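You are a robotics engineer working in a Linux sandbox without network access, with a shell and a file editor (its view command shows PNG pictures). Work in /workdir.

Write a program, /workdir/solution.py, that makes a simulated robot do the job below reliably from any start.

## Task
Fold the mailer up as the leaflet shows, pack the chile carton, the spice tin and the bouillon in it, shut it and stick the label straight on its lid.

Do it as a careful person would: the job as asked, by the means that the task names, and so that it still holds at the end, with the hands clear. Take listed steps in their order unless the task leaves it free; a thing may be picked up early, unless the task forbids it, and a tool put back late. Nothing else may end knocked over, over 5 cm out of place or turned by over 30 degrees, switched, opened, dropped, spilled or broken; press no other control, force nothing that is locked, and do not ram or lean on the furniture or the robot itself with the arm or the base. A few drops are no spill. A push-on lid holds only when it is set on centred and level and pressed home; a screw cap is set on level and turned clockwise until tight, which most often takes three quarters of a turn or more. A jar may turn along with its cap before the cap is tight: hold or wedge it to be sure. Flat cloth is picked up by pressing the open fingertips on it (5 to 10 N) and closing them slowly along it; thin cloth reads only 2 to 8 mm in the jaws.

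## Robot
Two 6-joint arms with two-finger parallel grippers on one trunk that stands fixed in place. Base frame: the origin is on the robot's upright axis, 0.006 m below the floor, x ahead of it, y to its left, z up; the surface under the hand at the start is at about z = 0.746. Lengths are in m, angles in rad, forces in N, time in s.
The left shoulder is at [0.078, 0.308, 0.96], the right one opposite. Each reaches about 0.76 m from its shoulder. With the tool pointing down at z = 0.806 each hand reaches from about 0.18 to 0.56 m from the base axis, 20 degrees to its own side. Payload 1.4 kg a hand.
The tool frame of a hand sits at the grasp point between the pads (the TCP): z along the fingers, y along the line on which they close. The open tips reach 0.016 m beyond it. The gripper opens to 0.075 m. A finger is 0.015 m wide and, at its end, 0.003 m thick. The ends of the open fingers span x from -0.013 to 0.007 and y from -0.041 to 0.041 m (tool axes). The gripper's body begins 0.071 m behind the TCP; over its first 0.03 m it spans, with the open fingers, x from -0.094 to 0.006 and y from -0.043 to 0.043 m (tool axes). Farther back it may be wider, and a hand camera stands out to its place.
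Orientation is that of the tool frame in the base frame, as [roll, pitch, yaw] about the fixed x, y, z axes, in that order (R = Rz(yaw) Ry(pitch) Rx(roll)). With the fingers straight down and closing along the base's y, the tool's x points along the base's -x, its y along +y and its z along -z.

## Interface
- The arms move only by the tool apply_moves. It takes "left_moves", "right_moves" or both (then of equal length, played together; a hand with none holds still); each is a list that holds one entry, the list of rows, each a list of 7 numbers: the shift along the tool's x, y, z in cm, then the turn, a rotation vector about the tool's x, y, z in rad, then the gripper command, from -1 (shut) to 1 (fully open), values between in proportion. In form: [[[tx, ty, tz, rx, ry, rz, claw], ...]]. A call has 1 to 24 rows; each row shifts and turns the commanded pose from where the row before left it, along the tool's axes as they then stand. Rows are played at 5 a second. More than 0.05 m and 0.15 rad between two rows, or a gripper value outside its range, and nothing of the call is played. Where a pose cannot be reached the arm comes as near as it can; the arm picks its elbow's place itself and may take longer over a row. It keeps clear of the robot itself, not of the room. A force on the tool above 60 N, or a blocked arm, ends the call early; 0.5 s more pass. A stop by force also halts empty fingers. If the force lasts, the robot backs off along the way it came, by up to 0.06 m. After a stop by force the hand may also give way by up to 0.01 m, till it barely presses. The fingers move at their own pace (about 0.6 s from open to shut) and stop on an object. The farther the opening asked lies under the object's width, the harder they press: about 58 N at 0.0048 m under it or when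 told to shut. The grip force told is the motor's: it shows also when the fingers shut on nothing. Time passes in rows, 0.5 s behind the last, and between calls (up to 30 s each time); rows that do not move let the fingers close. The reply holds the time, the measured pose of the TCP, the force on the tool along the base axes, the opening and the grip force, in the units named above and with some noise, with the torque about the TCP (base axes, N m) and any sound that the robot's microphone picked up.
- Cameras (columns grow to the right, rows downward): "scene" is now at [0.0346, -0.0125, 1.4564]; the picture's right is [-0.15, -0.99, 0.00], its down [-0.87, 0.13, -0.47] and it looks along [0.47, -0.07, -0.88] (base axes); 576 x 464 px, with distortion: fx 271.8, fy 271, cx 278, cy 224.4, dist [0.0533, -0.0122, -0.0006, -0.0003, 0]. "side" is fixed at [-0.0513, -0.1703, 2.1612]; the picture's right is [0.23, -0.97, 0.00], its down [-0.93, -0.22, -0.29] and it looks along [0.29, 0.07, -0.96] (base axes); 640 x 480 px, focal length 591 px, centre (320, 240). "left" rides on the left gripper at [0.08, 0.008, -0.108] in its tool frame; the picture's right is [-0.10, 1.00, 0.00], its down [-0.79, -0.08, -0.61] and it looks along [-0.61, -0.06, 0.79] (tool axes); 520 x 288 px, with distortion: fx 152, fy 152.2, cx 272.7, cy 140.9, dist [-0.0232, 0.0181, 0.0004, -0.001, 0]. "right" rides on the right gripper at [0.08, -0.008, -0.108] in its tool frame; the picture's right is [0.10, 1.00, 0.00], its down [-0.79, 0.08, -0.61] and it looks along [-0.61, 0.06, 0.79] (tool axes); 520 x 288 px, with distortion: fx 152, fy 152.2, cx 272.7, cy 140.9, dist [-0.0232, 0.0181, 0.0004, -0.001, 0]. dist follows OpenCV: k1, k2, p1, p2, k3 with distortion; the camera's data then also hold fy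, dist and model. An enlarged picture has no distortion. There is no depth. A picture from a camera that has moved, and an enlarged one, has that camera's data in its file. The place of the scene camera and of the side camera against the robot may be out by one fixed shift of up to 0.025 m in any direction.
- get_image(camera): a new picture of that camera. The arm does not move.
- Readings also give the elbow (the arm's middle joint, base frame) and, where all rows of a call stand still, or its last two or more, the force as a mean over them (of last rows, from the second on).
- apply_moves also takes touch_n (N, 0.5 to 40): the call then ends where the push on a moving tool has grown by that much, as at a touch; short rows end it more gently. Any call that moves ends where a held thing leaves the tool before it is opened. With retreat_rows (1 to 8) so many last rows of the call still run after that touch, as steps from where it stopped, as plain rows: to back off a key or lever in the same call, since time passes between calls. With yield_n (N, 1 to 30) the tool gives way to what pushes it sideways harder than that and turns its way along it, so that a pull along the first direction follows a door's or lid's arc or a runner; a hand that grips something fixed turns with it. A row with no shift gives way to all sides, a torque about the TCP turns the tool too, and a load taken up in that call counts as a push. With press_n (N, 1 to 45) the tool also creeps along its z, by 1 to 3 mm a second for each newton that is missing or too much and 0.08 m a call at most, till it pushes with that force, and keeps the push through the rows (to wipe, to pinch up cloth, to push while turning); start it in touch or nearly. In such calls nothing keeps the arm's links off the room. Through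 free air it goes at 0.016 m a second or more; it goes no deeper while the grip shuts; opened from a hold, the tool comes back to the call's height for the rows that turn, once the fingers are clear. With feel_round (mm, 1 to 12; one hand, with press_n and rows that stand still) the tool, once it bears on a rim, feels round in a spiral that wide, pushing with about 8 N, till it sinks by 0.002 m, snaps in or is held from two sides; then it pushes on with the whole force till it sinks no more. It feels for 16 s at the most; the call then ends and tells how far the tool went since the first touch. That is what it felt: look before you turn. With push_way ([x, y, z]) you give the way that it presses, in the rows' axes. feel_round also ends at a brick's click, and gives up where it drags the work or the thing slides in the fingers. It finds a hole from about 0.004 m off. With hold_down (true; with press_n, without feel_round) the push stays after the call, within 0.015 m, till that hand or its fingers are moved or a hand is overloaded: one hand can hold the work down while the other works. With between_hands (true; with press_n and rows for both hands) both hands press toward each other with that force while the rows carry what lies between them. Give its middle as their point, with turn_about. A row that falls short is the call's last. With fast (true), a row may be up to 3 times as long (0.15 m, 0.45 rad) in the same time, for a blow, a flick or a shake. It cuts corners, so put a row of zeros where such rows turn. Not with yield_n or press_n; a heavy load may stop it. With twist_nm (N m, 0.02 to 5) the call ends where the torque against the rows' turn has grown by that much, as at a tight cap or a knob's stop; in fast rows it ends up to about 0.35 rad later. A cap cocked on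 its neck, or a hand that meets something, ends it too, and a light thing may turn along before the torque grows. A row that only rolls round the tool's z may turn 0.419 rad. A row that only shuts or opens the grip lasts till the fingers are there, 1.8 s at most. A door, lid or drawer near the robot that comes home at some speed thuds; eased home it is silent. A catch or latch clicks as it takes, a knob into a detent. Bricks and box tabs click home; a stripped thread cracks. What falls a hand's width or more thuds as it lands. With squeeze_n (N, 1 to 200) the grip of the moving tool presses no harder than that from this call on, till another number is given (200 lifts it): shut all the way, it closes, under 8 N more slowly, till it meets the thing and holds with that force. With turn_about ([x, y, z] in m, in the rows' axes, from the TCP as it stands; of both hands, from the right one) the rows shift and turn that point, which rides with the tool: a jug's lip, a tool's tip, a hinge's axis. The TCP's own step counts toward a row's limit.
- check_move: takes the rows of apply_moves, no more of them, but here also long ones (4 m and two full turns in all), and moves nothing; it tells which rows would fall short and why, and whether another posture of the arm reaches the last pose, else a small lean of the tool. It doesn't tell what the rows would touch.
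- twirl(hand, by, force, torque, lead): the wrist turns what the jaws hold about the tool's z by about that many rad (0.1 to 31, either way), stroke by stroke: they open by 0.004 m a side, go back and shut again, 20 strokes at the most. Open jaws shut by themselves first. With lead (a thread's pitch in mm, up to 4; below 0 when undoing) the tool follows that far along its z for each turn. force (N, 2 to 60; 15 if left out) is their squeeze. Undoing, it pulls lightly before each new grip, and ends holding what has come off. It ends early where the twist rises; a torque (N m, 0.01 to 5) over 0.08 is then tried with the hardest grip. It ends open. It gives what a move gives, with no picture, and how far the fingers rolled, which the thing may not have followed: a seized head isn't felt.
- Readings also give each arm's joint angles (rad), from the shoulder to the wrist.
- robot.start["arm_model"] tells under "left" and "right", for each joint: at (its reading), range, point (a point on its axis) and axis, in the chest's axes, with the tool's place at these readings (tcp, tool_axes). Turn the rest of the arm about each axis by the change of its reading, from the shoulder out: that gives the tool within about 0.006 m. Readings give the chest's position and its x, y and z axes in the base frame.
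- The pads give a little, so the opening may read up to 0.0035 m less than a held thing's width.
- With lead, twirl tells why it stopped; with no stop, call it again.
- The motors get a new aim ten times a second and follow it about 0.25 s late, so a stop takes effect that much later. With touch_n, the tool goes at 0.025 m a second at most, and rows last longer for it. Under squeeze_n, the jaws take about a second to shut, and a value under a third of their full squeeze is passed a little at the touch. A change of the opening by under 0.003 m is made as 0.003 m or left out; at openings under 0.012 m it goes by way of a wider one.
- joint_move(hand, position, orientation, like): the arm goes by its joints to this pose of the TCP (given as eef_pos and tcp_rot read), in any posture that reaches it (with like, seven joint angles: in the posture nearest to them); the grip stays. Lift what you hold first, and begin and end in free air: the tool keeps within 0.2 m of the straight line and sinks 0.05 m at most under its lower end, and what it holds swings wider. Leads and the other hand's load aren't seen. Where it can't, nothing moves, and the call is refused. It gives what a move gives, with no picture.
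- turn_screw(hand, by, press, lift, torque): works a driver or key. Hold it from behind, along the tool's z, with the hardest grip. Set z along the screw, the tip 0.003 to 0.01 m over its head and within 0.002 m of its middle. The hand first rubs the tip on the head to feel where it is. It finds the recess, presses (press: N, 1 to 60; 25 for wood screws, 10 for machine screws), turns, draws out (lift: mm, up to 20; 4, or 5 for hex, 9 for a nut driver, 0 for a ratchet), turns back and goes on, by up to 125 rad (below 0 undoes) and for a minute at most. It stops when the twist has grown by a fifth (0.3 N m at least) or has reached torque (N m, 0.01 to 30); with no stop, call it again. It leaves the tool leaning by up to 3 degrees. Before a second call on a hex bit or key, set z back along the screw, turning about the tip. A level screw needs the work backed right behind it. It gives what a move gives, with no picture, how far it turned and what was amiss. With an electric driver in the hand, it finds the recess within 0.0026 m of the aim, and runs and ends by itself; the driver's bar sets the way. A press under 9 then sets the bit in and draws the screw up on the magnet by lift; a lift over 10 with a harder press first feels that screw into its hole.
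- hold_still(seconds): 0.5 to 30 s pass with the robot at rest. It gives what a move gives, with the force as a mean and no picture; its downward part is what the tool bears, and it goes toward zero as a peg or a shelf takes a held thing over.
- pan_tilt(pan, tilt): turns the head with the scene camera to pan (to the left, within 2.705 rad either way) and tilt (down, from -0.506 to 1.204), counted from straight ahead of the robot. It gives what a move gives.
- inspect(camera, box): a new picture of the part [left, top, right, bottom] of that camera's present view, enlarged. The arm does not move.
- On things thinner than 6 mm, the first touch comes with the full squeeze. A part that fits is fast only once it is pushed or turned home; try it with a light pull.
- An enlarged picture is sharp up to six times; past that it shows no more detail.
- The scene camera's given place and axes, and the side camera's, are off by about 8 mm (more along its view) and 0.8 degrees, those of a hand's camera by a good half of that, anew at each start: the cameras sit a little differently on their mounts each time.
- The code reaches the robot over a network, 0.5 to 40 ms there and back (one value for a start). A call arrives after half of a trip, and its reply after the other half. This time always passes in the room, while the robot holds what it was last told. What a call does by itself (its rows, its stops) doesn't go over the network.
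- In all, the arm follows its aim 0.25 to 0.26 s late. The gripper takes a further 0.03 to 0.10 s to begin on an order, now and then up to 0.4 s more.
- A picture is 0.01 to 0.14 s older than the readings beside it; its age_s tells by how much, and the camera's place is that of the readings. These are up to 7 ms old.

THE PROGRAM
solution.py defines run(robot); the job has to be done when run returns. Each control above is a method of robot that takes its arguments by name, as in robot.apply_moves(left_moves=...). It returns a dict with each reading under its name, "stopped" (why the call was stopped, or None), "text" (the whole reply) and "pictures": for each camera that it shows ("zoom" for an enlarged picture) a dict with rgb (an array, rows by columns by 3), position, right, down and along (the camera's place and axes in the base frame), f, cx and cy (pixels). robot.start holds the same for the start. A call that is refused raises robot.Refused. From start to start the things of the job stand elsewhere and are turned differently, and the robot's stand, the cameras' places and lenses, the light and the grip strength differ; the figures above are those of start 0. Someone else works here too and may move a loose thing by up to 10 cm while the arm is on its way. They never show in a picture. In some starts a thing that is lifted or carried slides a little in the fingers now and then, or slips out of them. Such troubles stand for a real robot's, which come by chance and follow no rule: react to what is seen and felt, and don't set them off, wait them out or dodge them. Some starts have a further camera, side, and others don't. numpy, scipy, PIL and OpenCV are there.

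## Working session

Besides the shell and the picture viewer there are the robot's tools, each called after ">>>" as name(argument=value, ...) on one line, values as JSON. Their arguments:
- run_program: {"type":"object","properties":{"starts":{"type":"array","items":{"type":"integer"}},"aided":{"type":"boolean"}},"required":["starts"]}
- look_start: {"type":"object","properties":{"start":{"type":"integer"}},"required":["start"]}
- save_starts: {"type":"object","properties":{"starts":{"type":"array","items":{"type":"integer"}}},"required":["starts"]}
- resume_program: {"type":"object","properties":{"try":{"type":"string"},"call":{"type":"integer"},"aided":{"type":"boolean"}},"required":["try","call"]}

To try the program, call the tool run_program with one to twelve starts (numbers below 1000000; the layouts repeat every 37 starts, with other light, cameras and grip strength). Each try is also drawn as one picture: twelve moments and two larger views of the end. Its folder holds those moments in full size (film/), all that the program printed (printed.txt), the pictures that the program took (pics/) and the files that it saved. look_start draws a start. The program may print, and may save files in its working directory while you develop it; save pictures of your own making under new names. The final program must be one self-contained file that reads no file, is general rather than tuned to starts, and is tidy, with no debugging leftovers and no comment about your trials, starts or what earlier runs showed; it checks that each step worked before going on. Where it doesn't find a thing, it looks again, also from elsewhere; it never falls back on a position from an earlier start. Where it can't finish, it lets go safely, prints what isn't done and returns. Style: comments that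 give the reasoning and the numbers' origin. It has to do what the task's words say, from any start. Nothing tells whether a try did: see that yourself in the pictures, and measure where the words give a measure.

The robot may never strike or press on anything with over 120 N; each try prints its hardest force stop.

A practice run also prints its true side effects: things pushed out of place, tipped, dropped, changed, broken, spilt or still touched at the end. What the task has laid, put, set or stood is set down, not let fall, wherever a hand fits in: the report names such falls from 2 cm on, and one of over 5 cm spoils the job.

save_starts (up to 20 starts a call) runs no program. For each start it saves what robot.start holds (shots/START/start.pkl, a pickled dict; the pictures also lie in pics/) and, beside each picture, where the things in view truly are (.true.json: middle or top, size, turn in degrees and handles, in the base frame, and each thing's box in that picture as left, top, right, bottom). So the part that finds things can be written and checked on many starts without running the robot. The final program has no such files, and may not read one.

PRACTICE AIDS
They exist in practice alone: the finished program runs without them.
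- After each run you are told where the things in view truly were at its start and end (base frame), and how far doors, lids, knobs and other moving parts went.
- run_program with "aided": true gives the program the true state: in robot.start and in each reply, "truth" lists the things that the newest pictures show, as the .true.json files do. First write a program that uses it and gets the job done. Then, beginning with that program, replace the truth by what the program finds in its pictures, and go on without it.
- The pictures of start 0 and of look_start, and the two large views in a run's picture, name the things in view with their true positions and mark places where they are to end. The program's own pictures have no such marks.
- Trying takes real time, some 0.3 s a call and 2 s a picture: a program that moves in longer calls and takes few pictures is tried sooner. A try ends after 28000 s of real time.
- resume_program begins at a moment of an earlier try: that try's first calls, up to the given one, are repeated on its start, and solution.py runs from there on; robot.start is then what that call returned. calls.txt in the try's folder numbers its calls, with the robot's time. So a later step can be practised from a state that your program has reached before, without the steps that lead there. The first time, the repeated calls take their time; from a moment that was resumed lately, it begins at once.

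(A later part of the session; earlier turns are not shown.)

>>> run_program(starts=[28,9,20,33,26,12,19,25,2,35,24,27], aided=true)

```text
start 28: the program ran to its end; ended at 961 s after 532 calls; force stops 0; side effects: none; picture: runs/084_start28/film.png
truly, at the start (base frame, m): mailer middle [0.306, -0.034, 0.732], turned -51.0 degrees; chile carton middle [0.315, 0.368, 0.739], turned 85.0 degrees; mailer inside top [0.309, -0.031, 0.733], turned -51.0 degrees; spice tin middle [0.229, 0.258, 0.739], turned 162.0 degrees; bouillon middle [0.24, -0.261, 0.738], turned -97.0 degrees; label middle [0.425, -0.355, 0.806], turned -48.0 degrees; mailer left back ear middle [0.3, 0.128, 0.732], turned to 0.0 degrees (shut 90.0, open 0.0); mailer back wall middle [0.383, 0.028, 0.732], turned to -0.0 degrees (shut 90.0, open 0.0); mailer left outer wall middle [0.222, 0.071, 0.732], turned to 0.0 degrees (shut 90.0, open 0.0); mailer left lid wing middle [0.386, 0.179, 0.732], turned to 0.0 degrees (shut 90.0, open 0.0); mailer left wall top middle [0.2, 0.098, 0.732], turned to 0.0 degrees (shut 90.0, open 0.0); mailer left inner wall middle [0.178, 0.125, 0.732], turned to 0.0 degrees (shut 90.0, open 0.0); mailer lid middle [0.458, 0.088, 0.732], turned to 0.0 degrees (shut 90.0, open 0.0); mailer right front ear middle [0.312, -0.196, 0.732], turned to -0.0 degrees (shut 90.0, open 0.0); mailer left front ear middle [0.149, 0.007, 0.732], turned to -0.0 degrees (shut 90.0, open 0.0); mailer front wall middle [0.23, -0.095, 0.732], turned to 0.0 degrees (shut 90.0, open 0.0)
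truly, at the end (base frame, m): mailer middle [0.39, 0.115, 0.732], turned -87.0 degrees; chile carton middle [0.268, 0.447, 0.739], turned 65.0 degrees; mailer inside top [0.394, 0.115, 0.733], turned -87.0 degrees; spice tin middle [0.403, 0.499, 0.739], turned -180.0 degrees; bouillon middle [0.24, -0.261, 0.738], turned -97.0 degrees; label middle [0.425, -0.355, 0.806], turned -48.0 degrees; mailer left inner wall middle [0.379, 0.319, 0.734], turned to 1.2 degrees (shut 90.0, open 0.0); label feeder middle [0.449, -0.333, 0.768], turned -48.0 degrees; mailer left lid wing middle [0.479, 0.236, 0.858], turned to 5.8 degrees (shut 90.0, open 0.0); mailer left front ear middle [0.346, 0.212, 0.764], turned to 91.5 degrees (shut 90.0, open 0.0); mailer left wall top middle [0.381, 0.285, 0.733], turned to 1.2 degrees (shut 90.0, open 0.0); mailer left outer wall middle [0.383, 0.25, 0.732], turned to 0.4 degrees (shut 90.0, open 0.0); mailer left back ear middle [0.429, 0.218, 0.769], turned to 88.5 degrees (shut 90.0, open 0.0); mailer front wall middle [0.322, 0.111, 0.763], turned to 86.3 degrees (shut 90.0, open 0.0); mailer lid middle [0.487, 0.121, 0.856], turned to 0.5 degrees (shut 90.0, open 0.0); mailer tuck flap middle [0.509, 0.122, 0.946], turned to -0.0 degrees (shut 90.0, open 0.0)
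truly, parts that move: mailer left back ear turns from 90 (shut) to 0 (open) degrees: 0 at the start, -14.7 to 155.2 on the way, 88.5 at the end; mailer back wall turns from 90 (shut) to 0 (open) degrees: -0 at the start, -0 to 142.8 on the way, 75.9 at the end; mailer left outer wall turns from 90 (shut) to 0 (open) degrees: 0 at the start, -0.2 to 5.3 on the way, 0.4 at the end; mailer left lid wing turns from 90 (shut) to 0 (open) degrees: 0 at the start, 0 to 8.9 on the way, 5.8 at the end; mailer left wall top turns from 90 (shut) to 0 (open) degrees: 0 at the start, 0 to 1.9 on the way, 1.2 at the end; mailer left inner wall turns from 90 (shut) to 0 (open) degrees: 0 at the start, 0 to 1.6 on the way, 1.2 at the end; mailer lid turns from 90 (shut) to 0 (open) degrees: 0 at the start, 0 to 5.4 on the way, 0.5 at the end; mailer right front ear turns from 90 (shut) to 0 (open) degrees: -0 at the start, -21 to 159.8 on the way, 75.2 at the end

start 9: the program ran to its end; ended at 1226 s after 624 calls; force stops 0; side effects: none; picture: runs/084_start9/film.png
truly, at the start (base frame, m): mailer middle [0.329, 0.009, 0.742], turned -109.0 degrees; chile carton middle [0.361, 0.333, 0.749], turned -97.0 degrees; mailer inside top [0.332, 0.008, 0.743], turned -109.0 degrees; spice tin middle [0.556, 0.405, 0.749], turned 26.0 degrees; bouillon middle [0.366, -0.309, 0.748], turned 11.0 degrees; label middle [0.469, -0.352, 0.816], turned -92.0 degrees; mailer left wall top middle [0.383, 0.17, 0.742], turned to 0.0 degrees (shut 90.0, open 0.0); mailer left inner wall middle [0.394, 0.203, 0.742], turned to 0.0 degrees (shut 90.0, open 0.0); mailer left outer wall middle [0.372, 0.137, 0.742], turned to 0.0 degrees (shut 90.0, open 0.0);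 mailer left front ear middle [0.278, 0.163, 0.742], turned to -0.0 degrees (shut 90.0, open 0.0); mailer right outer wall middle [0.286, -0.119, 0.742], turned to 0.0 degrees (shut 90.0, open 0.0); mailer right front ear middle [0.196, -0.083, 0.742], turned to -0.0 degrees (shut 90.0, open 0.0); mailer right wall top middle [0.275, -0.152, 0.742], turned to 0.0 degrees (shut 90.0, open 0.0); mailer left back ear middle [0.462, 0.102, 0.742], turned to 0.0 degrees (shut 90.0, open 0.0); mailer right inner wall middle [0.264, -0.184, 0.742], turned to 0.0 degrees (shut 90.0, open 0.0); mailer front wall middle [0.236, 0.04, 0.742], turned to 0.0 degrees (shut 90.0, open 0.0)
truly, at the end (base frame, m): mailer middle [0.406, 0.063, 0.742], turned -95.0 degrees; chile carton middle [0.413, 0.121, 0.752], turned 175.0 degrees; mailer inside top [0.41, 0.063, 0.743], turned -95.0 degrees; spice tin middle [0.413, 0.063, 0.752], turned -7.0 degrees; bouillon middle [0.405, 0.005, 0.751], turned -6.0 degrees; label middle [0.41, 0.042, 0.805], turned -95.0 degrees; mailer left wall top middle [0.415, 0.163, 0.806], turned to 79.7 degrees (shut 90.0, open 0.0); mailer left front ear middle [0.378, 0.166, 0.773], turned to 89.6 degrees (shut 90.0, open 0.0); mailer left outer wall middle [0.415, 0.166, 0.774], turned to 89.7 degrees (shut 90.0, open 0.0); mailer left inner wall middle [0.415, 0.159, 0.775], turned to 99.5 degrees (shut 90.0, open 0.0); mailer left lid wing middle [0.414, 0.154, 0.779], turned to 90.5 degrees (shut 90.0, open 0.0); label feeder middle [0.502, -0.353, 0.778], turned -92.0 degrees; mailer left back ear middle [0.451, 0.159, 0.772], turned to 89.6 degrees (shut 90.0, open 0.0); mailer front wall middle [0.339, 0.069, 0.773], turned to 89.2 degrees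 (shut 90.0, open 0.0); mailer tuck flap middle [0.342, 0.069, 0.772], turned to 88.8 degrees (shut 90.0, open 0.0); mailer lid middle [0.406, 0.063, 0.803], turned to 90.9 degrees (shut 90.0, open 0.0)
truly, parts that move: mailer left wall top turns from 90 (shut) to 0 (open) degrees: 0 at the start, 0 to 98.3 on the way, 79.7 at the end; mailer left inner wall turns from 90 (shut) to 0 (open) degrees: 0 at the start, 0 to 109.5 on the way, 99.5 at the end; mailer left outer wall turns from 90 (shut) to 0 (open) degrees: 0 at the start, 0 to 90.4 on the way, 89.7 at the end; mailer left front ear turns from 90 (shut) to 0 (open) degrees: -0 at the start, -18.2 to 168.8 on the way, 89.6 at the end; mailer right outer wall turns from 90 (shut) to 0 (open) degrees: 0 at the start, -0.1 to 90.4 on the way, 89.6 at the end; mailer right front ear turns from 90 (shut) to 0 (open) degrees: -0 at the start, -18.2 to 157.2 on the way, 89.6 at the end; mailer right wall top turns from 90 (shut) to 0 (open) degrees: 0 at the start, 0 to 97.8 on the way, 80.3 at the end; mailer left back ear turns from 90 (shut) to 0 (open) degrees: 0 at the start, -19.2 to 155.7 on the way, 89.6 at the end

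start 20: the program ran to its end; ended at 1582 s after 787 calls; force stops 0; side effects: none; picture: runs/084_start20/film.png
truly, at the start (base frame, m): mailer middle [0.354, 0.152, 0.74], turned -115.0 degrees; chile carton middle [0.584, 0.41, 0.748], turned 165.0 degrees; mailer inside top [0.357, 0.151, 0.742], turned -115.0 degrees; spice tin middle [0.33, 0.445, 0.747], turned 135.0 degrees; bouillon middle [0.504, -0.155, 0.747], turned 3.0 degrees; label middle [0.516, -0.3, 0.814], turned -114.0 degrees; mailer left front ear middle [0.32, 0.311, 0.74], turned to -0.0 degrees (shut 90.0, open 0.0); mailer front wall middle [0.265, 0.193, 0.74], turned to 0.0 degrees (shut 90.0, open 0.0); mailer left outer wall middle [0.41, 0.275, 0.74], turned to 0.0 degrees (shut 90.0, open 0.0); mailer left wall top middle [0.425, 0.307, 0.74], turned to 0.0 degrees (shut 90.0, open 0.0); mailer left inner wall middle [0.439, 0.338, 0.74], turned to 0.0 degrees (shut 90.0, open 0.0); mailer right front ear middle [0.211, 0.075, 0.74], turned to -0.0 degrees (shut 90.0, open 0.0); label feeder middle [0.546, -0.314, 0.776], turned -114.0 degrees; mailer left back ear middle [0.496, 0.23, 0.74], turned to 0.0 degrees (shut 90.0, open 0.0); mailer back wall middle [0.443, 0.111, 0.74], turned to -0.0 degrees (shut 90.0, open 0.0); mailer right outer wall middle [0.297, 0.03, 0.74], turned to 0.0 degrees (shut 90.0, open 0.0)
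truly, at the end (base frame, m): mailer middle [0.38, 0.011, 0.74], turned -89.0 degrees; chile carton middle [0.383, 0.074, 0.751], turned 180.0 degrees; mailer inside top [0.384, 0.011, 0.742], turned -89.0 degrees; spice tin middle [0.389, 0.014, 0.75], turned 180.0 degrees; bouillon middle [0.383, -0.047, 0.75], turned 1.0 degrees; label middle [0.382, -0.001, 0.803], turned -88.0 degrees; mailer left wall top middle [0.378, 0.111, 0.804], turned to 82.8 degrees (shut 90.0, open 0.0); mailer left front ear middle [0.341, 0.11, 0.771], turned to 89.6 degrees (shut 90.0, open 0.0); mailer left outer wall middle [0.378, 0.114, 0.772], turned to 89.6 degrees (shut 90.0, open 0.0); mailer left inner wall middle [0.378, 0.107, 0.773], turned to 96.5 degrees (shut 90.0, open 0.0); mailer left lid wing middle [0.378, 0.103, 0.777], turned to 89.1 degrees (shut 90.0, open 0.0); mailer left back ear middle [0.414, 0.112, 0.77], turned to 89.6 degrees (shut 90.0, open 0.0); label feeder middle [0.546, -0.314, 0.776], turned -114.0 degrees; mailer right wall top middle [0.382, -0.089, 0.804], turned to 79.6 degrees (shut 90.0, open 0.0); mailer right front ear middle [0.346, -0.09, 0.771], turned to 89.6 degrees (shut 90.0, open 0.0); mailer right outer wall middle [0.382, -0.092, 0.772], turned to 89.7 degrees (shut 90.0, open 0.0)
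truly, parts that move: mailer left front ear turns from 90 (shut) to 0 (open) degrees: -0 at the start, -25.7 to 166.4 on the way, 89.6 at the end; mailer front wall turns from 90 (shut) to 0 (open) degrees: 0 at the start, 0 to 145.6 on the way, 89.7 at the end; mailer left outer wall turns from 90 (shut) to 0 (open) degrees: 0 at the start, -0.1 to 90.4 on the way, 89.6 at the end; mailer left wall top turns from 90 (shut) to 0 (open) degrees: 0 at the start, 0 to 98.2 on the way, 82.8 at the end; mailer left inner wall turns from 90 (shut) to 0 (open) degrees: 0 at the start, 0 to 108.8 on the way, 96.5 at the end; mailer right front ear turns from 90 (shut) to 0 (open) degrees: -0 at the start, -25.7 to 161.9 on the way, 89.6 at the end; mailer left back ear turns from 90 (shut) to 0 (open) degrees: 0 at the start, -19.3 to 155.6 on the way, 89.6 at the end; mailer back wall turns from 90 (shut) to 0 (open) degrees: -0 at the start, -0 to 144.5 on the way, 90.7 at the end

start 33: the program ran to its end; ended at 1931 s after 978 calls; force stops 0; side effects: none; picture: runs/084_start33/film.png
truly, at the start (base frame, m): mailer middle [0.257, 0.107, 0.747], turned -87.0 degrees; chile carton middle [0.297, 0.568, 0.754], turned -107.0 degrees; mailer inside top [0.261, 0.107, 0.748], turned -87.0 degrees; spice tin middle [0.222, 0.402, 0.754], turned -86.0 degrees; bouillon middle [0.3, -0.209, 0.753], turned 1.0 degrees; label middle [0.448, -0.101, 0.821], turned -102.0 degrees; mailer right outer wall middle [0.263, -0.028, 0.747], turned to 0.0 degrees (shut 90.0, open 0.0); mailer right wall top middle [0.265, -0.063, 0.747], turned to 0.0 degrees (shut 90.0, open 0.0); mailer left inner wall middle [0.247, 0.311, 0.747], turned to 0.0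 degrees (shut 90.0, open 0.0); mailer left wall top middle [0.249, 0.277, 0.747], turned to 0.0 degrees (shut 90.0, open 0.0); mailer left back ear middle [0.347, 0.241, 0.747], turned to 0.0 degrees (shut 90.0, open 0.0); mailer left outer wall middle [0.251, 0.242, 0.747], turned to 0.0 degrees (shut 90.0, open 0.0); mailer right back ear middle [0.36, -0.018, 0.747], turned to 0.0 degrees (shut 90.0, open 0.0); mailer right inner wall middle [0.267, -0.097, 0.747], turned to 0.0 degrees (shut 90.0, open 0.0); mailer right front ear middle [0.167, -0.027, 0.747], turned to -0.0 degrees (shut 90.0, open 0.0); mailer back wall middle [0.355, 0.112, 0.747], turned to -0.0 degrees (shut 90.0, open 0.0)
truly, at the end (base frame, m): mailer middle [0.395, 0.141, 0.747], turned -85.0 degrees; chile carton middle [0.391, 0.199, 0.757], turned -177.0 degrees; mailer inside top [0.399, 0.142, 0.748], turned -85.0 degrees; spice tin middle [0.402, 0.14, 0.757], turned -177.0 degrees; bouillon middle [0.403, 0.081, 0.756], turned 4.0 degrees; label middle [0.4, 0.121, 0.81], turned -87.0 degrees; mailer left wall top middle [0.388, 0.241, 0.811], turned to 80.7 degrees (shut 90.0, open 0.0); mailer left front ear middle [0.351, 0.238, 0.778], turned to 89.6 degrees (shut 90.0, open 0.0); mailer left outer wall middle [0.387, 0.245, 0.779], turned to 89.6 degrees (shut 90.0, open 0.0); mailer left lid wing middle [0.388, 0.232, 0.784], turned to 91.7 degrees (shut 90.0, open 0.0); mailer left inner wall middle [0.388, 0.238, 0.78], turned to 98.6 degrees (shut 90.0, open 0.0); mailer left back ear middle [0.423, 0.244, 0.777], turned to 89.6 degrees (shut 90.0, open 0.0); mailer lid middle [0.396, 0.142, 0.808], turned to 90.8 degrees (shut 90.0, open 0.0); mailer front wall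 middle [0.329, 0.136, 0.778], turned to 89.2 degrees (shut 90.0, open 0.0); mailer tuck flap middle [0.332, 0.136, 0.777], turned to 88.8 degrees (shut 90.0, open 0.0); mailer back wall middle [0.461, 0.147, 0.779], turned to 91.2 degrees (shut 90.0, open 0.0)
truly, parts that move: mailer right outer wall turns from 90 (shut) to 0 (open) degrees: 0 at the start, 0 to 90.5 on the way, 89.6 at the end; mailer right wall top turns from 90 (shut) to 0 (open) degrees: 0 at the start, 0 to 97.9 on the way, 80.2 at the end; mailer left inner wall turns from 90 (shut) to 0 (open) degrees: 0 at the start, 0 to 108.8 on the way, 98.6 at the end; mailer left wall top turns from 90 (shut) to 0 (open) degrees: 0 at the start, 0 to 98.2 on the way, 80.7 at the end; mailer left back ear turns from 90 (shut) to 0 (open) degrees: 0 at the start, -20.3 to 143.6 on the way, 89.6 at the end; mailer left outer wall turns from 90 (shut) to 0 (open) degrees: 0 at the start, -0.1 to 90 on the way, 89.6 at the end; mailer right back ear turns from 90 (shut) to 0 (open) degrees: 0 at the start, -20.3 to 145.6 on the way, 89.6 at the end; mailer right inner wall turns from 90 (shut) to 0 (open) degrees: 0 at the start, 0 to 106.4 on the way, 99 at the end

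start 26: the program ran to its end; ended at 1570 s after 996 calls; force stops 0; side effects: none; picture: runs/084_start26/film.png
truly, at the start (base frame, m): mailer middle [0.365, -0.021, 0.74], turned -47.0 degrees; chile carton middle [0.57, 0.318, 0.748], turned 170.0 degrees; mailer inside top [0.368, -0.019, 0.742], turned -47.0 degrees; spice tin middle [0.334, 0.288, 0.747], turned 146.0 degrees; bouillon middle [0.266, -0.206, 0.747], turned 60.0 degrees; label middle [0.242, -0.361, 0.814], turned -98.0 degrees; mailer left back ear middle [0.348, 0.14, 0.74], turned to 0.0 degrees (shut 90.0, open 0.0); mailer left lid wing middle [0.43, 0.197, 0.74], turned to 0.0 degrees (shut 90.0, open 0.0); mailer left outer wall middle [0.273, 0.078, 0.74], turned to 0.0 degrees (shut 90.0, open 0.0); mailer left wall top middle [0.25, 0.103, 0.74], turned to 0.0 degrees (shut 90.0, open 0.0); mailer left inner wall middle [0.226, 0.128, 0.74], turned to 0.0 degrees (shut 90.0, open 0.0); mailer back wall middle [0.437, 0.046, 0.74], turned to -0.0 degrees (shut 90.0, open 0.0); mailer lid middle [0.508, 0.111, 0.74], turned to 0.0 degrees (shut 90.0, open 0.0); mailer front wall middle [0.294, -0.088, 0.74], turned to 0.0 degrees (shut 90.0, open 0.0); mailer right front ear middle [0.383, -0.182, 0.74], turned to -0.0 degrees (shut 90.0, open 0.0); mailer left front ear middle [0.206, 0.008, 0.74], turned to -0.0 degrees (shut 90.0, open 0.0)
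truly, at the end (base frame, m): mailer middle [0.381, 0.028, 0.74], turned -87.0 degrees; chile carton middle [0.384, 0.088, 0.751], turned -178.0 degrees; mailer inside top [0.385, 0.028, 0.742], turned -87.0 degrees; spice tin middle [0.384, 0.031, 0.75], turned -178.0 degrees; bouillon middle [0.388, -0.033, 0.75], turned -177.0 degrees; label middle [0.26, -0.372, 0.814], turned -89.0 degrees; label feeder middle [0.293, -0.371, 0.776], turned -89.0 degrees; mailer left wall top middle [0.375, 0.128, 0.804], turned to 81.1 degrees (shut 90.0, open 0.0); mailer left front ear middle [0.339, 0.126, 0.771], turned to 89.6 degrees (shut 90.0, open 0.0); mailer left outer wall middle [0.375, 0.131, 0.772], turned to 89.6 degrees (shut 90.0, open 0.0); mailer left inner wall middle [0.376, 0.124, 0.773], turned to 98.2 degrees (shut 90.0, open 0.0); mailer left lid wing middle [0.376, 0.12, 0.777], turned to 89.4 degrees (shut 90.0, open 0.0); mailer left back ear middle [0.412, 0.129, 0.77], turned to 89.6 degrees (shut 90.0, open 0.0); mailer right wall top middle [0.386, -0.072, 0.804], turned to 80.8 degrees (shut 90.0, open 0.0); mailer right front ear middle [0.349, -0.074, 0.771], turned to 89.6 degrees (shut 90.0, open 0.0); mailer right outer wall middle [0.386, -0.076, 0.772], turned to 89.6 degrees (shut 90.0, open 0.0)
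truly, parts that move: mailer left back ear turns from 90 (shut) to 0 (open) degrees: 0 at the start, -8.5 to 155.9 on the way, 89.6 at the end; mailer left lid wing turns from 90 (shut) to 0 (open) degrees: 0 at the start, 0 to 151 on the way, 89.4 at the end; mailer left outer wall turns from 90 (shut) to 0 (open) degrees: 0 at the start, -0.5 to 90.4 on the way, 89.6 at the end; mailer left wall top turns from 90 (shut) to 0 (open) degrees: 0 at the start, 0 to 98.3 on the way, 81.1 at the end; mailer left inner wall turns from 90 (shut) to 0 (open) degrees: 0 at the start, 0 to 109.2 on the way, 98.2 at the end; mailer back wall turns from 90 (shut) to 0 (open) degrees: -0 at the start, -0 to 140.1 on the way, 90.6 at the end; mailer lid turns from 90 (shut) to 0 (open) degrees: 0 at the start, -12.8 to 91.5 on the way, 91.5 at the end; mailer front wall turns from 90 (shut) to 0 (open) degrees: 0 at the start, 0 to 145.4 on the way, 89.9 at the end

start 12: the program ran to its end; ended at 1867 s after 981 calls; force stops 0; side effects: none; picture: runs/084_start12/film.png
truly, at the start (base frame, m): mailer middle [0.439, 0.187, 0.733], turned 134.0 degrees; chile carton middle [0.329, 0.496, 0.74], turned -8.0 degrees; mailer inside top [0.436, 0.184, 0.734], turned 134.0 degrees; spice tin middle [0.44, 0.47, 0.74], turned 109.0 degrees; bouillon middle [0.371, -0.165, 0.739], turned -34.0 degrees; label middle [0.51, -0.272, 0.806], turned -93.0 degrees; mailer tuck flap middle [0.234, -0.014, 0.733], turned to -0.0 degrees (shut 90.0, open 0.0); mailer right outer wall middle [0.345, 0.283, 0.733], turned to 0.0 degrees (shut 90.0, open 0.0); mailer lid middle [0.3, 0.051, 0.733], turned to 0.0 degrees (shut 90.0, open 0.0); mailer right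 front ear middle [0.418, 0.347, 0.733], turned to -0.0 degrees (shut 90.0, open 0.0); mailer right wall top middle [0.32, 0.308, 0.733], turned to 0.0 degrees (shut 90.0, open 0.0); mailer right inner wall middle [0.296, 0.333, 0.733], turned to 0.0 degrees (shut 90.0, open 0.0); mailer left lid wing middle [0.38, -0.033, 0.733], turned to 0.0 degrees (shut 90.0, open 0.0); mailer right back ear middle [0.279, 0.212, 0.733], turned to 0.0 degrees (shut 90.0, open 0.0); mailer front wall middle [0.509, 0.255, 0.733], turned to 0.0 degrees (shut 90.0, open 0.0); mailer right lid wing middle [0.218, 0.132, 0.733], turned to 0.0 degrees (shut 90.0, open 0.0)
truly, at the end (base frame, m): mailer middle [0.407, 0.029, 0.733], turned -87.0 degrees; chile carton middle [0.418, 0.091, 0.743], turned 3.0 degrees; mailer inside top [0.411, 0.03, 0.734], turned -87.0 degrees; spice tin middle [0.424, 0.03, 0.743], turned 0.0 degrees; bouillon middle [0.426, -0.033, 0.742], turned 3.0 degrees; label middle [0.412, 0.01, 0.795], turned -87.0 degrees; label feeder middle [0.543, -0.274, 0.769], turned -93.0 degrees; mailer left wall top middle [0.401, 0.129, 0.796], turned to 81.0 degrees (shut 90.0, open 0.0); mailer left front ear middle [0.365, 0.127, 0.763], turned to 89.6 degrees (shut 90.0, open 0.0); mailer left outer wall middle [0.401, 0.133, 0.765], turned to 89.6 degrees (shut 90.0, open 0.0); mailer left inner wall middle [0.402, 0.126, 0.766], turned to 98.3 degrees (shut 90.0, open 0.0); mailer left lid wing middle [0.402, 0.121, 0.77], turned to 91.4 degrees (shut 90.0, open 0.0); mailer right wall top middle [0.413, -0.071, 0.796], turned to 80.0 degrees (shut 90.0, open 0.0); mailer left back ear middle [0.438, 0.131, 0.763], turned to 89.6 degrees (shut 90.0, open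 0.0); mailer right front ear middle [0.377, -0.073, 0.763], turned to 89.7 degrees (shut 90.0, open 0.0); mailer right outer wall middle [0.413, -0.074, 0.765], turned to 89.6 degrees (shut 90.0, open 0.0)
truly, parts that move: mailer tuck flap turns from 90 (shut) to 0 (open) degrees: -0 at the start, -0.5 to 114.1 on the way, 88.2 at the end; mailer right outer wall turns from 90 (shut) to 0 (open) degrees: 0 at the start, -0.1 to 90.7 on the way, 89.6 at the end; mailer lid turns from 90 (shut) to 0 (open) degrees: 0 at the start, -11.8 to 91.4 on the way, 91.4 at the end; mailer right front ear turns from 90 (shut) to 0 (open) degrees: -0 at the start, -21.2 to 172 on the way, 89.7 at the end; mailer right wall top turns from 90 (shut) to 0 (open) degrees: 0 at the start, 0 to 99 on the way, 80 at the end; mailer right inner wall turns from 90 (shut) to 0 (open) degrees: 0 at the start, 0 to 109.7 on the way, 99.3 at the end; mailer left lid wing turns from 90 (shut) to 0 (open) degrees: 0 at the start, 0 to 155.7 on the way, 91.4 at the end; mailer right back ear turns from 90 (shut) to 0 (open) degrees: 0 at the start, -13.9 to 127.6 on the way, 89.6 at the end

start 19: the program ran to its end; ended at 1443 s after 720 calls; force stops 0; side effects: none; picture: runs/084_start19/film.png
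truly, at the start (base frame, m): mailer middle [0.323, 0.05, 0.733], turned -109.0 degrees; chile carton middle [0.702, 0.245, 0.741], turned 44.0 degrees; mailer inside top [0.327, 0.049, 0.735], turned -109.0 degrees; spice tin middle [0.459, 0.337, 0.74], turned -64.0 degrees; bouillon middle [0.259, -0.247, 0.74], turned 8.0 degrees; label middle [0.449, -0.305, 0.807], turned -80.0 degrees; mailer right outer wall middle [0.278, -0.077, 0.733], turned to 0.0 degrees (shut 90.0, open 0.0); mailer right wall top middle [0.266, -0.11, 0.733], turned to 0.0 degrees (shut 90.0, open 0.0); mailer right inner wall middle [0.255, -0.143, 0.733], turned to 0.0 degrees (shut 90.0, open 0.0); mailer right front ear middle [0.188, -0.04, 0.733], turned to -0.0 degrees (shut 90.0, open 0.0); mailer right back ear middle [0.371, -0.105, 0.733], turned to 0.0 degrees (shut 90.0, open 0.0); mailer front wall middle [0.231, 0.083, 0.733], turned to 0.0 degrees (shut 90.0, open 0.0); mailer back wall middle [0.416, 0.017, 0.733], turned to -0.0 degrees (shut 90.0, open 0.0); mailer right lid wing middle [0.469, -0.124, 0.733], turned to 0.0 degrees (shut 90.0, open 0.0); mailer lid middle [0.506, -0.015, 0.733], turned to -0.0 degrees (shut 90.0, open 0.0); mailer left inner wall middle [0.391, 0.242, 0.733], turned to 0.0 degrees (shut 90.0, open 0.0)
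truly, at the end (base frame, m): mailer middle [0.382, 0.053, 0.733], turned -93.0 degrees; chile carton middle [0.394, 0.11, 0.744], turned -1.0 degrees; mailer inside top [0.386, 0.053, 0.735], turned -93.0 degrees; spice tin middle [0.395, 0.054, 0.743], turned -5.0 degrees; bouillon middle [0.382, -0.006, 0.743], turned -2.0 degrees; label middle [0.384, 0.026, 0.796], turned -93.0 degrees; label feeder middle [0.482, -0.299, 0.769], turned -80.0 degrees; mailer left wall top middle [0.387, 0.153, 0.797], turned to 81.5 degrees (shut 90.0, open 0.0); mailer left front ear middle [0.35, 0.155, 0.764], turned to 89.6 degrees (shut 90.0, open 0.0); mailer left outer wall middle [0.387, 0.156, 0.765], turned to 89.6 degrees (shut 90.0, open 0.0); mailer left inner wall middle [0.386, 0.149, 0.766], turned to 97.8 degrees (shut 90.0, open 0.0); mailer left lid wing middle [0.386, 0.145, 0.77], turned to 89.1 degrees (shut 90.0, open 0.0); mailer left back ear middle [0.423, 0.151, 0.763], turned to 89.6 degrees (shut 90.0, open 0.0); mailer right wall top middle [0.377, -0.047, 0.797], turned to 79.8 degrees (shut 90.0, open 0.0); mailer right outer wall middle [0.377, -0.05, 0.765], turned to 89.6 degrees (shut 90.0, open 0.0); mailer right inner wall middle [0.377, -0.043, 0.767], turned to 99.4 degrees (shut 90.0, open 0.0)
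truly, parts that move: mailer right outer wall turns from 90 (shut) to 0 (open) degrees: 0 at the start, -0.1 to 90.4 on the way, 89.6 at the end; mailer right wall top turns from 90 (shut) to 0 (open) degrees: 0 at the start, 0 to 97.8 on the way, 79.8 at the end; mailer right inner wall turns from 90 (shut) to 0 (open) degrees: 0 at the start, 0 to 111.4 on the way, 99.4 at the end; mailer right front ear turns from 90 (shut) to 0 (open) degrees: -0 at the start, -27.9 to 159.9 on the way, 89.6 at the end; mailer right back ear turns from 90 (shut) to 0 (open) degrees: 0 at the start, -13.7 to 154 on the way, 89.6 at the end; mailer front wall turns from 90 (shut) to 0 (open) degrees: 0 at the start, 0 to 146.9 on the way, 89.8 at the end; mailer back wall turns from 90 (shut) to 0 (open) degrees: -0 at the start, -0 to 99.6 on the way, 90.6 at the end; mailer right lid wing turns from 90 (shut) to 0 (open) degrees: 0 at the start, 0 to 149.1 on the way, 89.1 at the end

start 25: the program ran to its end; ended at 1039 s after 605 calls; force stops 0; side effects: none; picture: runs/084_start25/film.png
truly, at the start (base frame, m): mailer middle [0.301, 0.156, 0.737], turned -76.0 degrees; chile carton middle [0.51, 0.419, 0.744], turned 38.0 degrees; mailer inside top [0.305, 0.157, 0.738], turned -76.0 degrees; spice tin middle [0.313, 0.478, 0.744], turned 11.0 degrees; bouillon middle [0.412, -0.332, 0.743], turned -95.0 degrees; label middle [0.545, -0.155, 0.81], turned -40.0 degrees; mailer left outer wall middle [0.27, 0.287, 0.737], turned to 0.0 degrees (shut 90.0, open 0.0); mailer left wall top middle [0.262, 0.321, 0.737], turned to 0.0 degrees (shut 90.0, open 0.0); mailer left back ear middle [0.365, 0.305, 0.737], turned to 0.0 degrees (shut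 90.0, open 0.0); mailer left inner wall middle [0.254, 0.354, 0.737], turned to 0.0 degrees (shut 90.0, open 0.0); mailer left front ear middle [0.177, 0.259, 0.737], turned to -0.0 degrees (shut 90.0, open 0.0); mailer back wall middle [0.397, 0.179, 0.737], turned to -0.0 degrees (shut 90.0, open 0.0); mailer left lid wing middle [0.465, 0.314, 0.737], turned to 0.0 degrees (shut 90.0, open 0.0); mailer front wall middle [0.206, 0.133, 0.737], turned to 0.0 degrees (shut 90.0, open 0.0); mailer lid middle [0.491, 0.201, 0.737], turned to -0.0 degrees (shut 90.0, open 0.0); mailer right outer wall middle [0.333, 0.025, 0.737], turned to 0.0 degrees (shut 90.0, open 0.0)
truly, at the end (base frame, m): mailer middle [0.388, 0.038, 0.737], turned -86.0 degrees; chile carton middle [0.464, 0.527, 0.744], turned -1.0 degrees; mailer inside top [0.392, 0.039, 0.738], turned -86.0 degrees; spice tin middle [0.313, 0.478, 0.744], turned 11.0 degrees; bouillon middle [0.412, -0.332, 0.743], turned -95.0 degrees; label middle [0.564, -0.147, 0.81], turned -47.0 degrees; mailer left inner wall middle [0.375, 0.242, 0.739], turned to 1.2 degrees (shut 90.0, open 0.0); mailer left wall top middle [0.378, 0.208, 0.737], turned to 1.2 degrees (shut 90.0, open 0.0); mailer left lid wing middle [0.477, 0.159, 0.863], turned to 11.5 degrees (shut 90.0, open 0.0); mailer left front ear middle [0.343, 0.133, 0.769], turned to 96.0 degrees (shut 90.0, open 0.0); mailer left outer wall middle [0.38, 0.173, 0.737], turned to 0.5 degrees (shut 90.0, open 0.0); mailer right inner wall middle [0.4, -0.154, 0.764], turned to -0.0 degrees (shut 90.0, open 0.0); mailer left back ear middle [0.427, 0.141, 0.774], turned to 89.7 degrees (shut 90.0, open 0.0); mailer right wall top middle [0.399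, -0.13, 0.739], turned to 45.0 degrees (shut 90.0, open 0.0); mailer right front ear middle [0.355, -0.072, 0.769], turned to 74.1 degrees (shut 90.0, open 0.0); mailer right outer wall middle [0.396, -0.096, 0.737], turned to 0.1 degrees (shut 90.0, open 0.0)
truly, parts that move: mailer left outer wall turns from 90 (shut) to 0 (open) degrees: 0 at the start, -0.1 to 5.4 on the way, 0.5 at the end; mailer left wall top turns from 90 (shut) to 0 (open) degrees: 0 at the start, 0 to 2 on the way, 1.2 at the end; mailer left back ear turns from 90 (shut) to 0 (open) degrees: 0 at the start, -15.4 to 157.3 on the way, 89.7 at the end; mailer left inner wall turns from 90 (shut) to 0 (open) degrees: 0 at the start, 0 to 1.3 on the way, 1.2 at the end; mailer left front ear turns from 90 (shut) to 0 (open) degrees: -0 at the start, -18.7 to 167.5 on the way, 96 at the end; mailer back wall turns from 90 (shut) to 0 (open) degrees: -0 at the start, -0 to 100.1 on the way, 75 at the end; mailer left lid wing turns from 90 (shut) to 0 (open) degrees: 0 at the start, 0 to 21.2 on the way, 11.5 at the end; mailer front wall turns from 90 (shut) to 0 (open) degrees: 0 at the start, 0 to 143.1 on the way, 85.8 at the end

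start 2: the program ran to its end; ended at 1258 s after 633 calls; force stops 0; side effects: none; picture: runs/084_start2/film.png
truly, at the start (base frame, m): mailer middle [0.295, 0.038, 0.735], turned -84.0 degrees; chile carton middle [0.447, 0.318, 0.742], turned 68.0 degrees; mailer inside top [0.299, 0.039, 0.736], turned -84.0 degrees; spice tin middle [0.385, 0.435, 0.742], turned -30.0 degrees; bouillon middle [0.219, -0.286, 0.741], turned -83.0 degrees; label middle [0.351, -0.324, 0.809], turned -75.0 degrees; mailer left wall top middle [0.278, 0.207, 0.735], turned to 0.0 degrees (shut 90.0, open 0.0); mailer left inner wall middle [0.275, 0.242, 0.735], turned to 0.0 degrees (shut 90.0, open 0.0); mailer left back ear middle [0.378, 0.177, 0.735], turned to 0.0 degrees (shut 90.0, open 0.0); mailer left outer wall middle [0.281, 0.173, 0.735], turned to 0.0 degrees (shut 90.0, open 0.0); mailer right front ear middle [0.212, -0.101, 0.735], turned to -0.0 degrees (shut 90.0, open 0.0); mailer right outer wall middle [0.309, -0.096, 0.735], turned to 0.0 degrees (shut 90.0, open 0.0); mailer right wall top middle [0.312, -0.131, 0.735], turned to 0.0 degrees (shut 90.0, open 0.0); mailer right inner wall middle [0.316, -0.165, 0.735], turned to 0.0 degrees (shut 90.0, open 0.0); mailer front wall middle [0.198, 0.029, 0.735], turned to 0.0 degrees (shut 90.0, open 0.0); mailer left front ear middle [0.186, 0.158, 0.735], turned to -0.0 degrees (shut 90.0, open 0.0)
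truly, at the end (base frame, m): mailer middle [0.39, 0.088, 0.735], turned -90.0 degrees; chile carton middle [0.428, 0.524, 0.742], turned 3.0 degrees; mailer inside top [0.394, 0.088, 0.736], turned -90.0 degrees; spice tin middle [0.385, 0.435, 0.742], turned -30.0 degrees; bouillon middle [0.219, -0.286, 0.741], turned -83.0 degrees; label middle [0.351, -0.324, 0.809], turned -75.0 degrees; label feeder middle [0.383, -0.316, 0.771], turned -75.0 degrees; mailer left inner wall middle [0.39, 0.292, 0.737], turned to 1.3 degrees (shut 90.0, open 0.0); mailer left lid wing middle [0.482, 0.204, 0.862], turned to 5.9 degrees (shut 90.0, open 0.0); mailer left wall top middle [0.39, 0.258, 0.736], turned to 1.2 degrees (shut 90.0, open 0.0); mailer left front ear middle [0.35, 0.184, 0.768], turned to 97.4 degrees (shut 90.0, open 0.0); mailer left outer wall middle [0.39, 0.223, 0.735], turned to 0.5 degrees (shut 90.0, open 0.0); mailer left back ear middle [0.435, 0.189, 0.772], turned to 87.9 degrees (shut 90.0, open 0.0); mailer tuck flap middle [0.501, 0.088, 0.951], turned to 1.0 degrees (shut 90.0, open 0.0); mailer front wall middle [0.32, 0.088, 0.766], turned to 84.5 degrees (shut 90.0, open 0.0); mailer lid middle [0.484, 0.088, 0.86], turned to 3.6 degrees (shut 90.0, open 0.0)
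truly, parts that move: mailer left wall top turns from 90 (shut) to 0 (open) degrees: 0 at the start, 0 to 2 on the way, 1.2 at the end; mailer left inner wall turns from 90 (shut) to 0 (open) degrees: 0 at the start, 0 to 1.4 on the way, 1.3 at the end; mailer left back ear turns from 90 (shut) to 0 (open) degrees: 0 at the start, -16.4 to 154.2 on the way, 87.9 at the end; mailer left outer wall turns from 90 (shut) to 0 (open) degrees: 0 at the start, 0 to 5.4 on the way, 0.5 at the end; mailer right front ear turns from 90 (shut) to 0 (open) degrees: -0 at the start, -12.6 to 157.3 on the way, 90.3 at the end; mailer right outer wall turns from 90 (shut) to 0 (open) degrees: 0 at the start, -0.1 to 91.1 on the way, 15.9 at the end; mailer right wall top turns from 90 (shut) to 0 (open) degrees: 0 at the start, 0 to 36.2 on the way, 18.1 at the end; mailer right inner wall turns from 90 (shut) to 0 (open) degrees: 0 at the start, -14.1 to 151.8 on the way, 89.1 at the end

start 35: the program ran to its end; ended at 1348 s after 686 calls; force stops 0; side effects: kit chiles broken; picture: runs/084_start35/film.png
truly, at the start (base frame, m): mailer middle [0.319, -0.077, 0.732], turned -129.0 degrees; chile carton middle [0.525, 0.228, 0.74], turned -115.0 degrees; mailer inside top [0.322, -0.079, 0.734], turned -129.0 degrees; spice tin middle [0.315, 0.189, 0.739], turned 25.0 degrees; bouillon middle [0.526, -0.418, 0.739], turned 47.0 degrees; label middle [0.338, -0.52, 0.806], turned -81.0 degrees; label feeder middle [0.371, -0.515, 0.768], turned -81.0 degrees; mailer front wall middle [0.243, -0.015, 0.732], turned to 0.0 degrees (shut 90.0, open 0.0); mailer left front ear middle [0.326, 0.085, 0.732], turned to -0.0 degrees (shut 90.0,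 open 0.0); mailer left outer wall middle [0.404, 0.028, 0.732], turned to 0.0 degrees (shut 90.0, open 0.0); mailer left wall top middle [0.426, 0.055, 0.732], turned to 0.0 degrees (shut 90.0, open 0.0); mailer left inner wall middle [0.448, 0.082, 0.732], turned to 0.0 degrees (shut 90.0, open 0.0); mailer right front ear middle [0.162, -0.117, 0.732], turned to -0.0 degrees (shut 90.0, open 0.0); mailer left back ear middle [0.476, -0.037, 0.732], turned to 0.0 degrees (shut 90.0, open 0.0); mailer back wall middle [0.395, -0.139, 0.732], turned to -0.0 degrees (shut 90.0, open 0.0); mailer right outer wall middle [0.234, -0.182, 0.732], turned to 0.0 degrees (shut 90.0, open 0.0)
truly, at the end (base frame, m): mailer middle [0.389, -0.04, 0.732], turned -90.0 degrees; chile carton middle [0.395, 0.015, 0.743], turned 0.0 degrees; mailer inside top [0.393, -0.04, 0.734], turned -90.0 degrees; spice tin middle [0.402, -0.04, 0.742], turned -2.0 degrees; bouillon middle [0.402, -0.101, 0.742], turned 0.0 degrees; label middle [0.384, -0.065, 0.795], turned -90.0 degrees; label feeder middle [0.371, -0.515, 0.768], turned -81.0 degrees; mailer right wall top middle [0.39, -0.14, 0.796], turned to 81.2 degrees (shut 90.0, open 0.0); mailer right front ear middle [0.353, -0.141, 0.763], turned to 89.6 degrees (shut 90.0, open 0.0); mailer right outer wall middle [0.39, -0.144, 0.764], turned to 89.6 degrees (shut 90.0, open 0.0); mailer right inner wall middle [0.39, -0.137, 0.766], turned to 98.1 degrees (shut 90.0, open 0.0); mailer right lid wing middle [0.389, -0.133, 0.77], turned to 89.1 degrees (shut 90.0, open 0.0); mailer right back ear middle [0.426, -0.14, 0.762], turned to 89.6 degrees (shut 90.0, open 0.0); mailer left wall top middle [0.388, 0.06, 0.796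], turned to 80.3 degrees (shut 90.0, open 0.0); mailer left front ear middle [0.351, 0.06, 0.763], turned to 89.6 degrees (shut 90.0, open 0.0); mailer lid middle [0.39, -0.04, 0.793], turned to 90.8 degrees (shut 90.0, open 0.0)
truly, parts that move: mailer front wall turns from 90 (shut) to 0 (open) degrees: 0 at the start, 0 to 141.8 on the way, 89.3 at the end; mailer left front ear turns from 90 (shut) to 0 (open) degrees: -0 at the start, -14.4 to 165.4 on the way, 89.6 at the end; mailer left outer wall turns from 90 (shut) to 0 (open) degrees: 0 at the start, 0 to 90.4 on the way, 89.6 at the end; mailer left wall top turns from 90 (shut) to 0 (open) degrees: 0 at the start, 0 to 99.1 on the way, 80.3 at the end; mailer left inner wall turns from 90 (shut) to 0 (open) degrees: 0 at the start, 0 to 109.6 on the way, 98.9 at the end; mailer right front ear turns from 90 (shut) to 0 (open) degrees: -0 at the start, -14.4 to 164.3 on the way, 89.6 at the end; mailer left back ear turns from 90 (shut) to 0 (open) degrees: 0 at the start, -15.6 to 155.2 on the way, 89.6 at the end; mailer back wall turns from 90 (shut) to 0 (open) degrees: -0 at the start, -0 to 106.4 on the way, 91.1 at the end

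start 24: the program ran to its end; ended at 1317 s after 697 calls; force stops 0; side effects: kit chiles broken; picture: runs/084_start24/film.png
truly, at the start (base frame, m): mailer middle [0.389, -0.027, 0.743], turned -95.0 degrees; chile carton middle [0.572, 0.176, 0.75], turned -31.0 degrees; mailer inside top [0.393, -0.028, 0.744], turned -95.0 degrees; spice tin middle [0.264, 0.213, 0.75], turned 45.0 degrees; bouillon middle [0.379, -0.413, 0.749], turned 141.0 degrees; label middle [0.483, -0.47, 0.816], turned -101.0 degrees; mailer left front ear middle [0.304, 0.111, 0.743], turned to -0.0 degrees (shut 90.0, open 0.0); mailer right wall top middle [0.373, -0.197, 0.743], turned to 0.0 degrees (shut 90.0, open 0.0); mailer right inner wall middle [0.369, -0.231, 0.743], turned to 0.0 degrees (shut 90.0, open 0.0); mailer right outer wall middle [0.376, -0.162, 0.743], turned to 0.0 degrees (shut 90.0, open 0.0); mailer right front ear middle [0.28, -0.148, 0.743], turned to -0.0 degrees (shut 90.0, open 0.0); mailer left outer wall middle [0.401, 0.107, 0.743], turned to 0.0 degrees (shut 90.0, open 0.0); mailer left wall top middle [0.404, 0.142, 0.743], turned to 0.0 degrees (shut 90.0, open 0.0); mailer front wall middle [0.291, -0.018, 0.743], turned to 0.0 degrees (shut 90.0, open 0.0); mailer left inner wall middle [0.408, 0.176, 0.743], turned to 0.0 degrees (shut 90.0, open 0.0); mailer right back ear middle [0.473, -0.166, 0.743], turned to 0.0 degrees (shut 90.0, open 0.0)
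truly, at the end (base frame, m): mailer middle [0.413, 0.007, 0.743], turned -86.0 degrees; chile carton middle [0.418, 0.064, 0.753], turned 3.0 degrees; mailer inside top [0.417, 0.008, 0.744], turned -86.0 degrees; spice tin middle [0.417, 0.01, 0.753], turned 2.0 degrees; bouillon middle [0.417, -0.048, 0.752], turned -176.0 degrees; label middle [0.422, -0.017, 0.805], turned -87.0 degrees; label feeder middle [0.515, -0.476, 0.779], turned -101.0 degrees; mailer right wall top middle [0.42, -0.093, 0.806], turned to 80.1 degrees (shut 90.0, open 0.0); mailer right outer wall middle [0.42, -0.096, 0.774], turned to 89.6 degrees (shut 90.0, open 0.0); mailer left wall top middle [0.407, 0.107, 0.806], turned to 79.4 degrees (shut 90.0, open 0.0); mailer right inner wall middle [0.42, -0.089, 0.776], turned to 99.2 degrees (shut 90.0, open 0.0); mailer right lid wing middle [0.419, -0.085, 0.78], turned to 89.6 degrees (shut 90.0, open 0.0); mailer left front ear middle [0.37, 0.105, 0.773], turned to 89.6 degrees (shut 90.0, open 0.0); mailer left outer wall middle [0.407, 0.111, 0.774], turned to 89.7 degrees (shut 90.0, open 0.0); mailer right back ear middle [0.456, -0.09, 0.772], turned to 89.6 degrees (shut 90.0, open 0.0); mailer left inner wall middle [0.407, 0.103, 0.776], turned to 99.8 degrees (shut 90.0, open 0.0)
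truly, parts that move: mailer left front ear turns from 90 (shut) to 0 (open) degrees: -0 at the start, -19.2 to 165.8 on the way, 89.6 at the end; mailer right wall top turns from 90 (shut) to 0 (open) degrees: 0 at the start, 0 to 98.3 on the way, 80.1 at the end; mailer right inner wall turns from 90 (shut) to 0 (open) degrees: 0 at the start, 0 to 115.1 on the way, 99.2 at the end; mailer right outer wall turns from 90 (shut) to 0 (open) degrees: 0 at the start, -0.1 to 90.5 on the way, 89.6 at the end; mailer right front ear turns from 90 (shut) to 0 (open) degrees: -0 at the start, -19.2 to 162.6 on the way, 89.6 at the end; mailer left outer wall turns from 90 (shut) to 0 (open) degrees: 0 at the start, 0 to 90.5 on the way, 89.7 at the end; mailer left wall top turns from 90 (shut) to 0 (open) degrees: 0 at the start, 0 to 98.2 on the way, 79.4 at the end; mailer front wall turns from 90 (shut) to 0 (open) degrees: 0 at the start, 0 to 143.2 on the way, 89.4 at the end

start 27: the program ran to its end; ended at 1313 s after 666 calls; force stops 0; side effects: none; picture: runs/084_start27/film.png
truly, at the start (base frame, m): mailer middle [0.272, 0.034, 0.74], turned -79.0 degrees; chile carton middle [0.382, 0.287, 0.747], turned -136.0 degrees; mailer inside top [0.276, 0.035, 0.741], turned -79.0 degrees; spice tin middle [0.254, 0.35, 0.747], turned -120.0 degrees; bouillon middle [0.306, -0.375, 0.746], turned 141.0 degrees; label middle [0.497, -0.35, 0.813], turned -113.0 degrees; mailer left back ear middle [0.343, 0.18, 0.74], turned to 0.0 degrees (shut 90.0, open 0.0); mailer back wall middle [0.369, 0.053, 0.74], turned to -0.0 degrees (shut 90.0, open 0.0); mailer left outer wall middle [0.247, 0.167, 0.74], turned to 0.0 degrees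 (shut 90.0, open 0.0); mailer right wall top middle [0.304, -0.133, 0.74], turned to 0.0 degrees (shut 90.0, open 0.0); mailer right inner wall middle [0.31, -0.166, 0.74], turned to 0.0 degrees (shut 90.0, open 0.0); mailer right outer wall middle [0.297, -0.098, 0.74], turned to 0.0 degrees (shut 90.0, open 0.0); mailer left wall top middle [0.241, 0.201, 0.74], turned to 0.0 degrees (shut 90.0, open 0.0); mailer right front ear middle [0.201, -0.111, 0.74], turned to -0.0 degrees (shut 90.0, open 0.0); mailer left lid wing middle [0.443, 0.184, 0.74], turned to 0.0 degrees (shut 90.0, open 0.0); mailer left inner wall middle [0.234, 0.235, 0.74], turned to 0.0 degrees (shut 90.0, open 0.0)
truly, at the end (base frame, m): mailer middle [0.395, 0.055, 0.74], turned -88.0 degrees; chile carton middle [0.404, 0.113, 0.75], turned -178.0 degrees; mailer inside top [0.399, 0.056, 0.741], turned -88.0 degrees; spice tin middle [0.407, 0.056, 0.75], turned -179.0 degrees; bouillon middle [0.398, -0.005, 0.749], turned -177.0 degrees; label middle [0.399, 0.037, 0.802], turned -88.0 degrees; mailer left wall top middle [0.392, 0.156, 0.803], turned to 80.0 degrees (shut 90.0, open 0.0); mailer left front ear middle [0.355, 0.154, 0.77], turned to 89.6 degrees (shut 90.0, open 0.0); mailer left outer wall middle [0.392, 0.159, 0.771], turned to 89.6 degrees (shut 90.0, open 0.0); mailer left inner wall middle [0.392, 0.152, 0.773], turned to 99.2 degrees (shut 90.0, open 0.0); mailer left lid wing middle [0.392, 0.148, 0.777], turned to 89.3 degrees (shut 90.0, open 0.0); mailer left back ear middle [0.428, 0.157, 0.769], turned to 89.6 degrees (shut 90.0, open 0.0); label feeder middle [0.527, -0.363, 0.776], turned -113.0 degrees; mailer lid middle [0.395, 0.055, 0.8], turned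 to 90.9 degrees (shut 90.0, open 0.0); mailer front wall middle [0.328, 0.054, 0.771], turned to 89.2 degrees (shut 90.0, open 0.0); mailer tuck flap middle [0.331, 0.054, 0.77], turned to 88.7 degrees (shut 90.0, open 0.0)
truly, parts that move: mailer left back ear turns from 90 (shut) to 0 (open) degrees: 0 at the start, -13.8 to 157.8 on the way, 89.6 at the end; mailer back wall turns from 90 (shut) to 0 (open) degrees: -0 at the start, -0 to 142.5 on the way, 91.2 at the end; mailer left outer wall turns from 90 (shut) to 0 (open) degrees: 0 at the start, -0.2 to 90.4 on the way, 89.6 at the end; mailer right wall top turns from 90 (shut) to 0 (open) degrees: 0 at the start, 0 to 98.2 on the way, 81.3 at the end; mailer right inner wall turns from 90 (shut) to 0 (open) degrees: 0 at the start, 0 to 107.8 on the way, 98 at the end; mailer right outer wall turns from 90 (shut) to 0 (open) degrees: 0 at the start, -0.1 to 90.5 on the way, 89.6 at the end; mailer left wall top turns from 90 (shut) to 0 (open) degrees: 0 at the start, 0 to 98.2 on the way, 80 at the end; mailer right front ear turns from 90 (shut) to 0 (open) degrees: -0 at the start, -24.8 to 160.9 on the way, 89.6 at the end
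```

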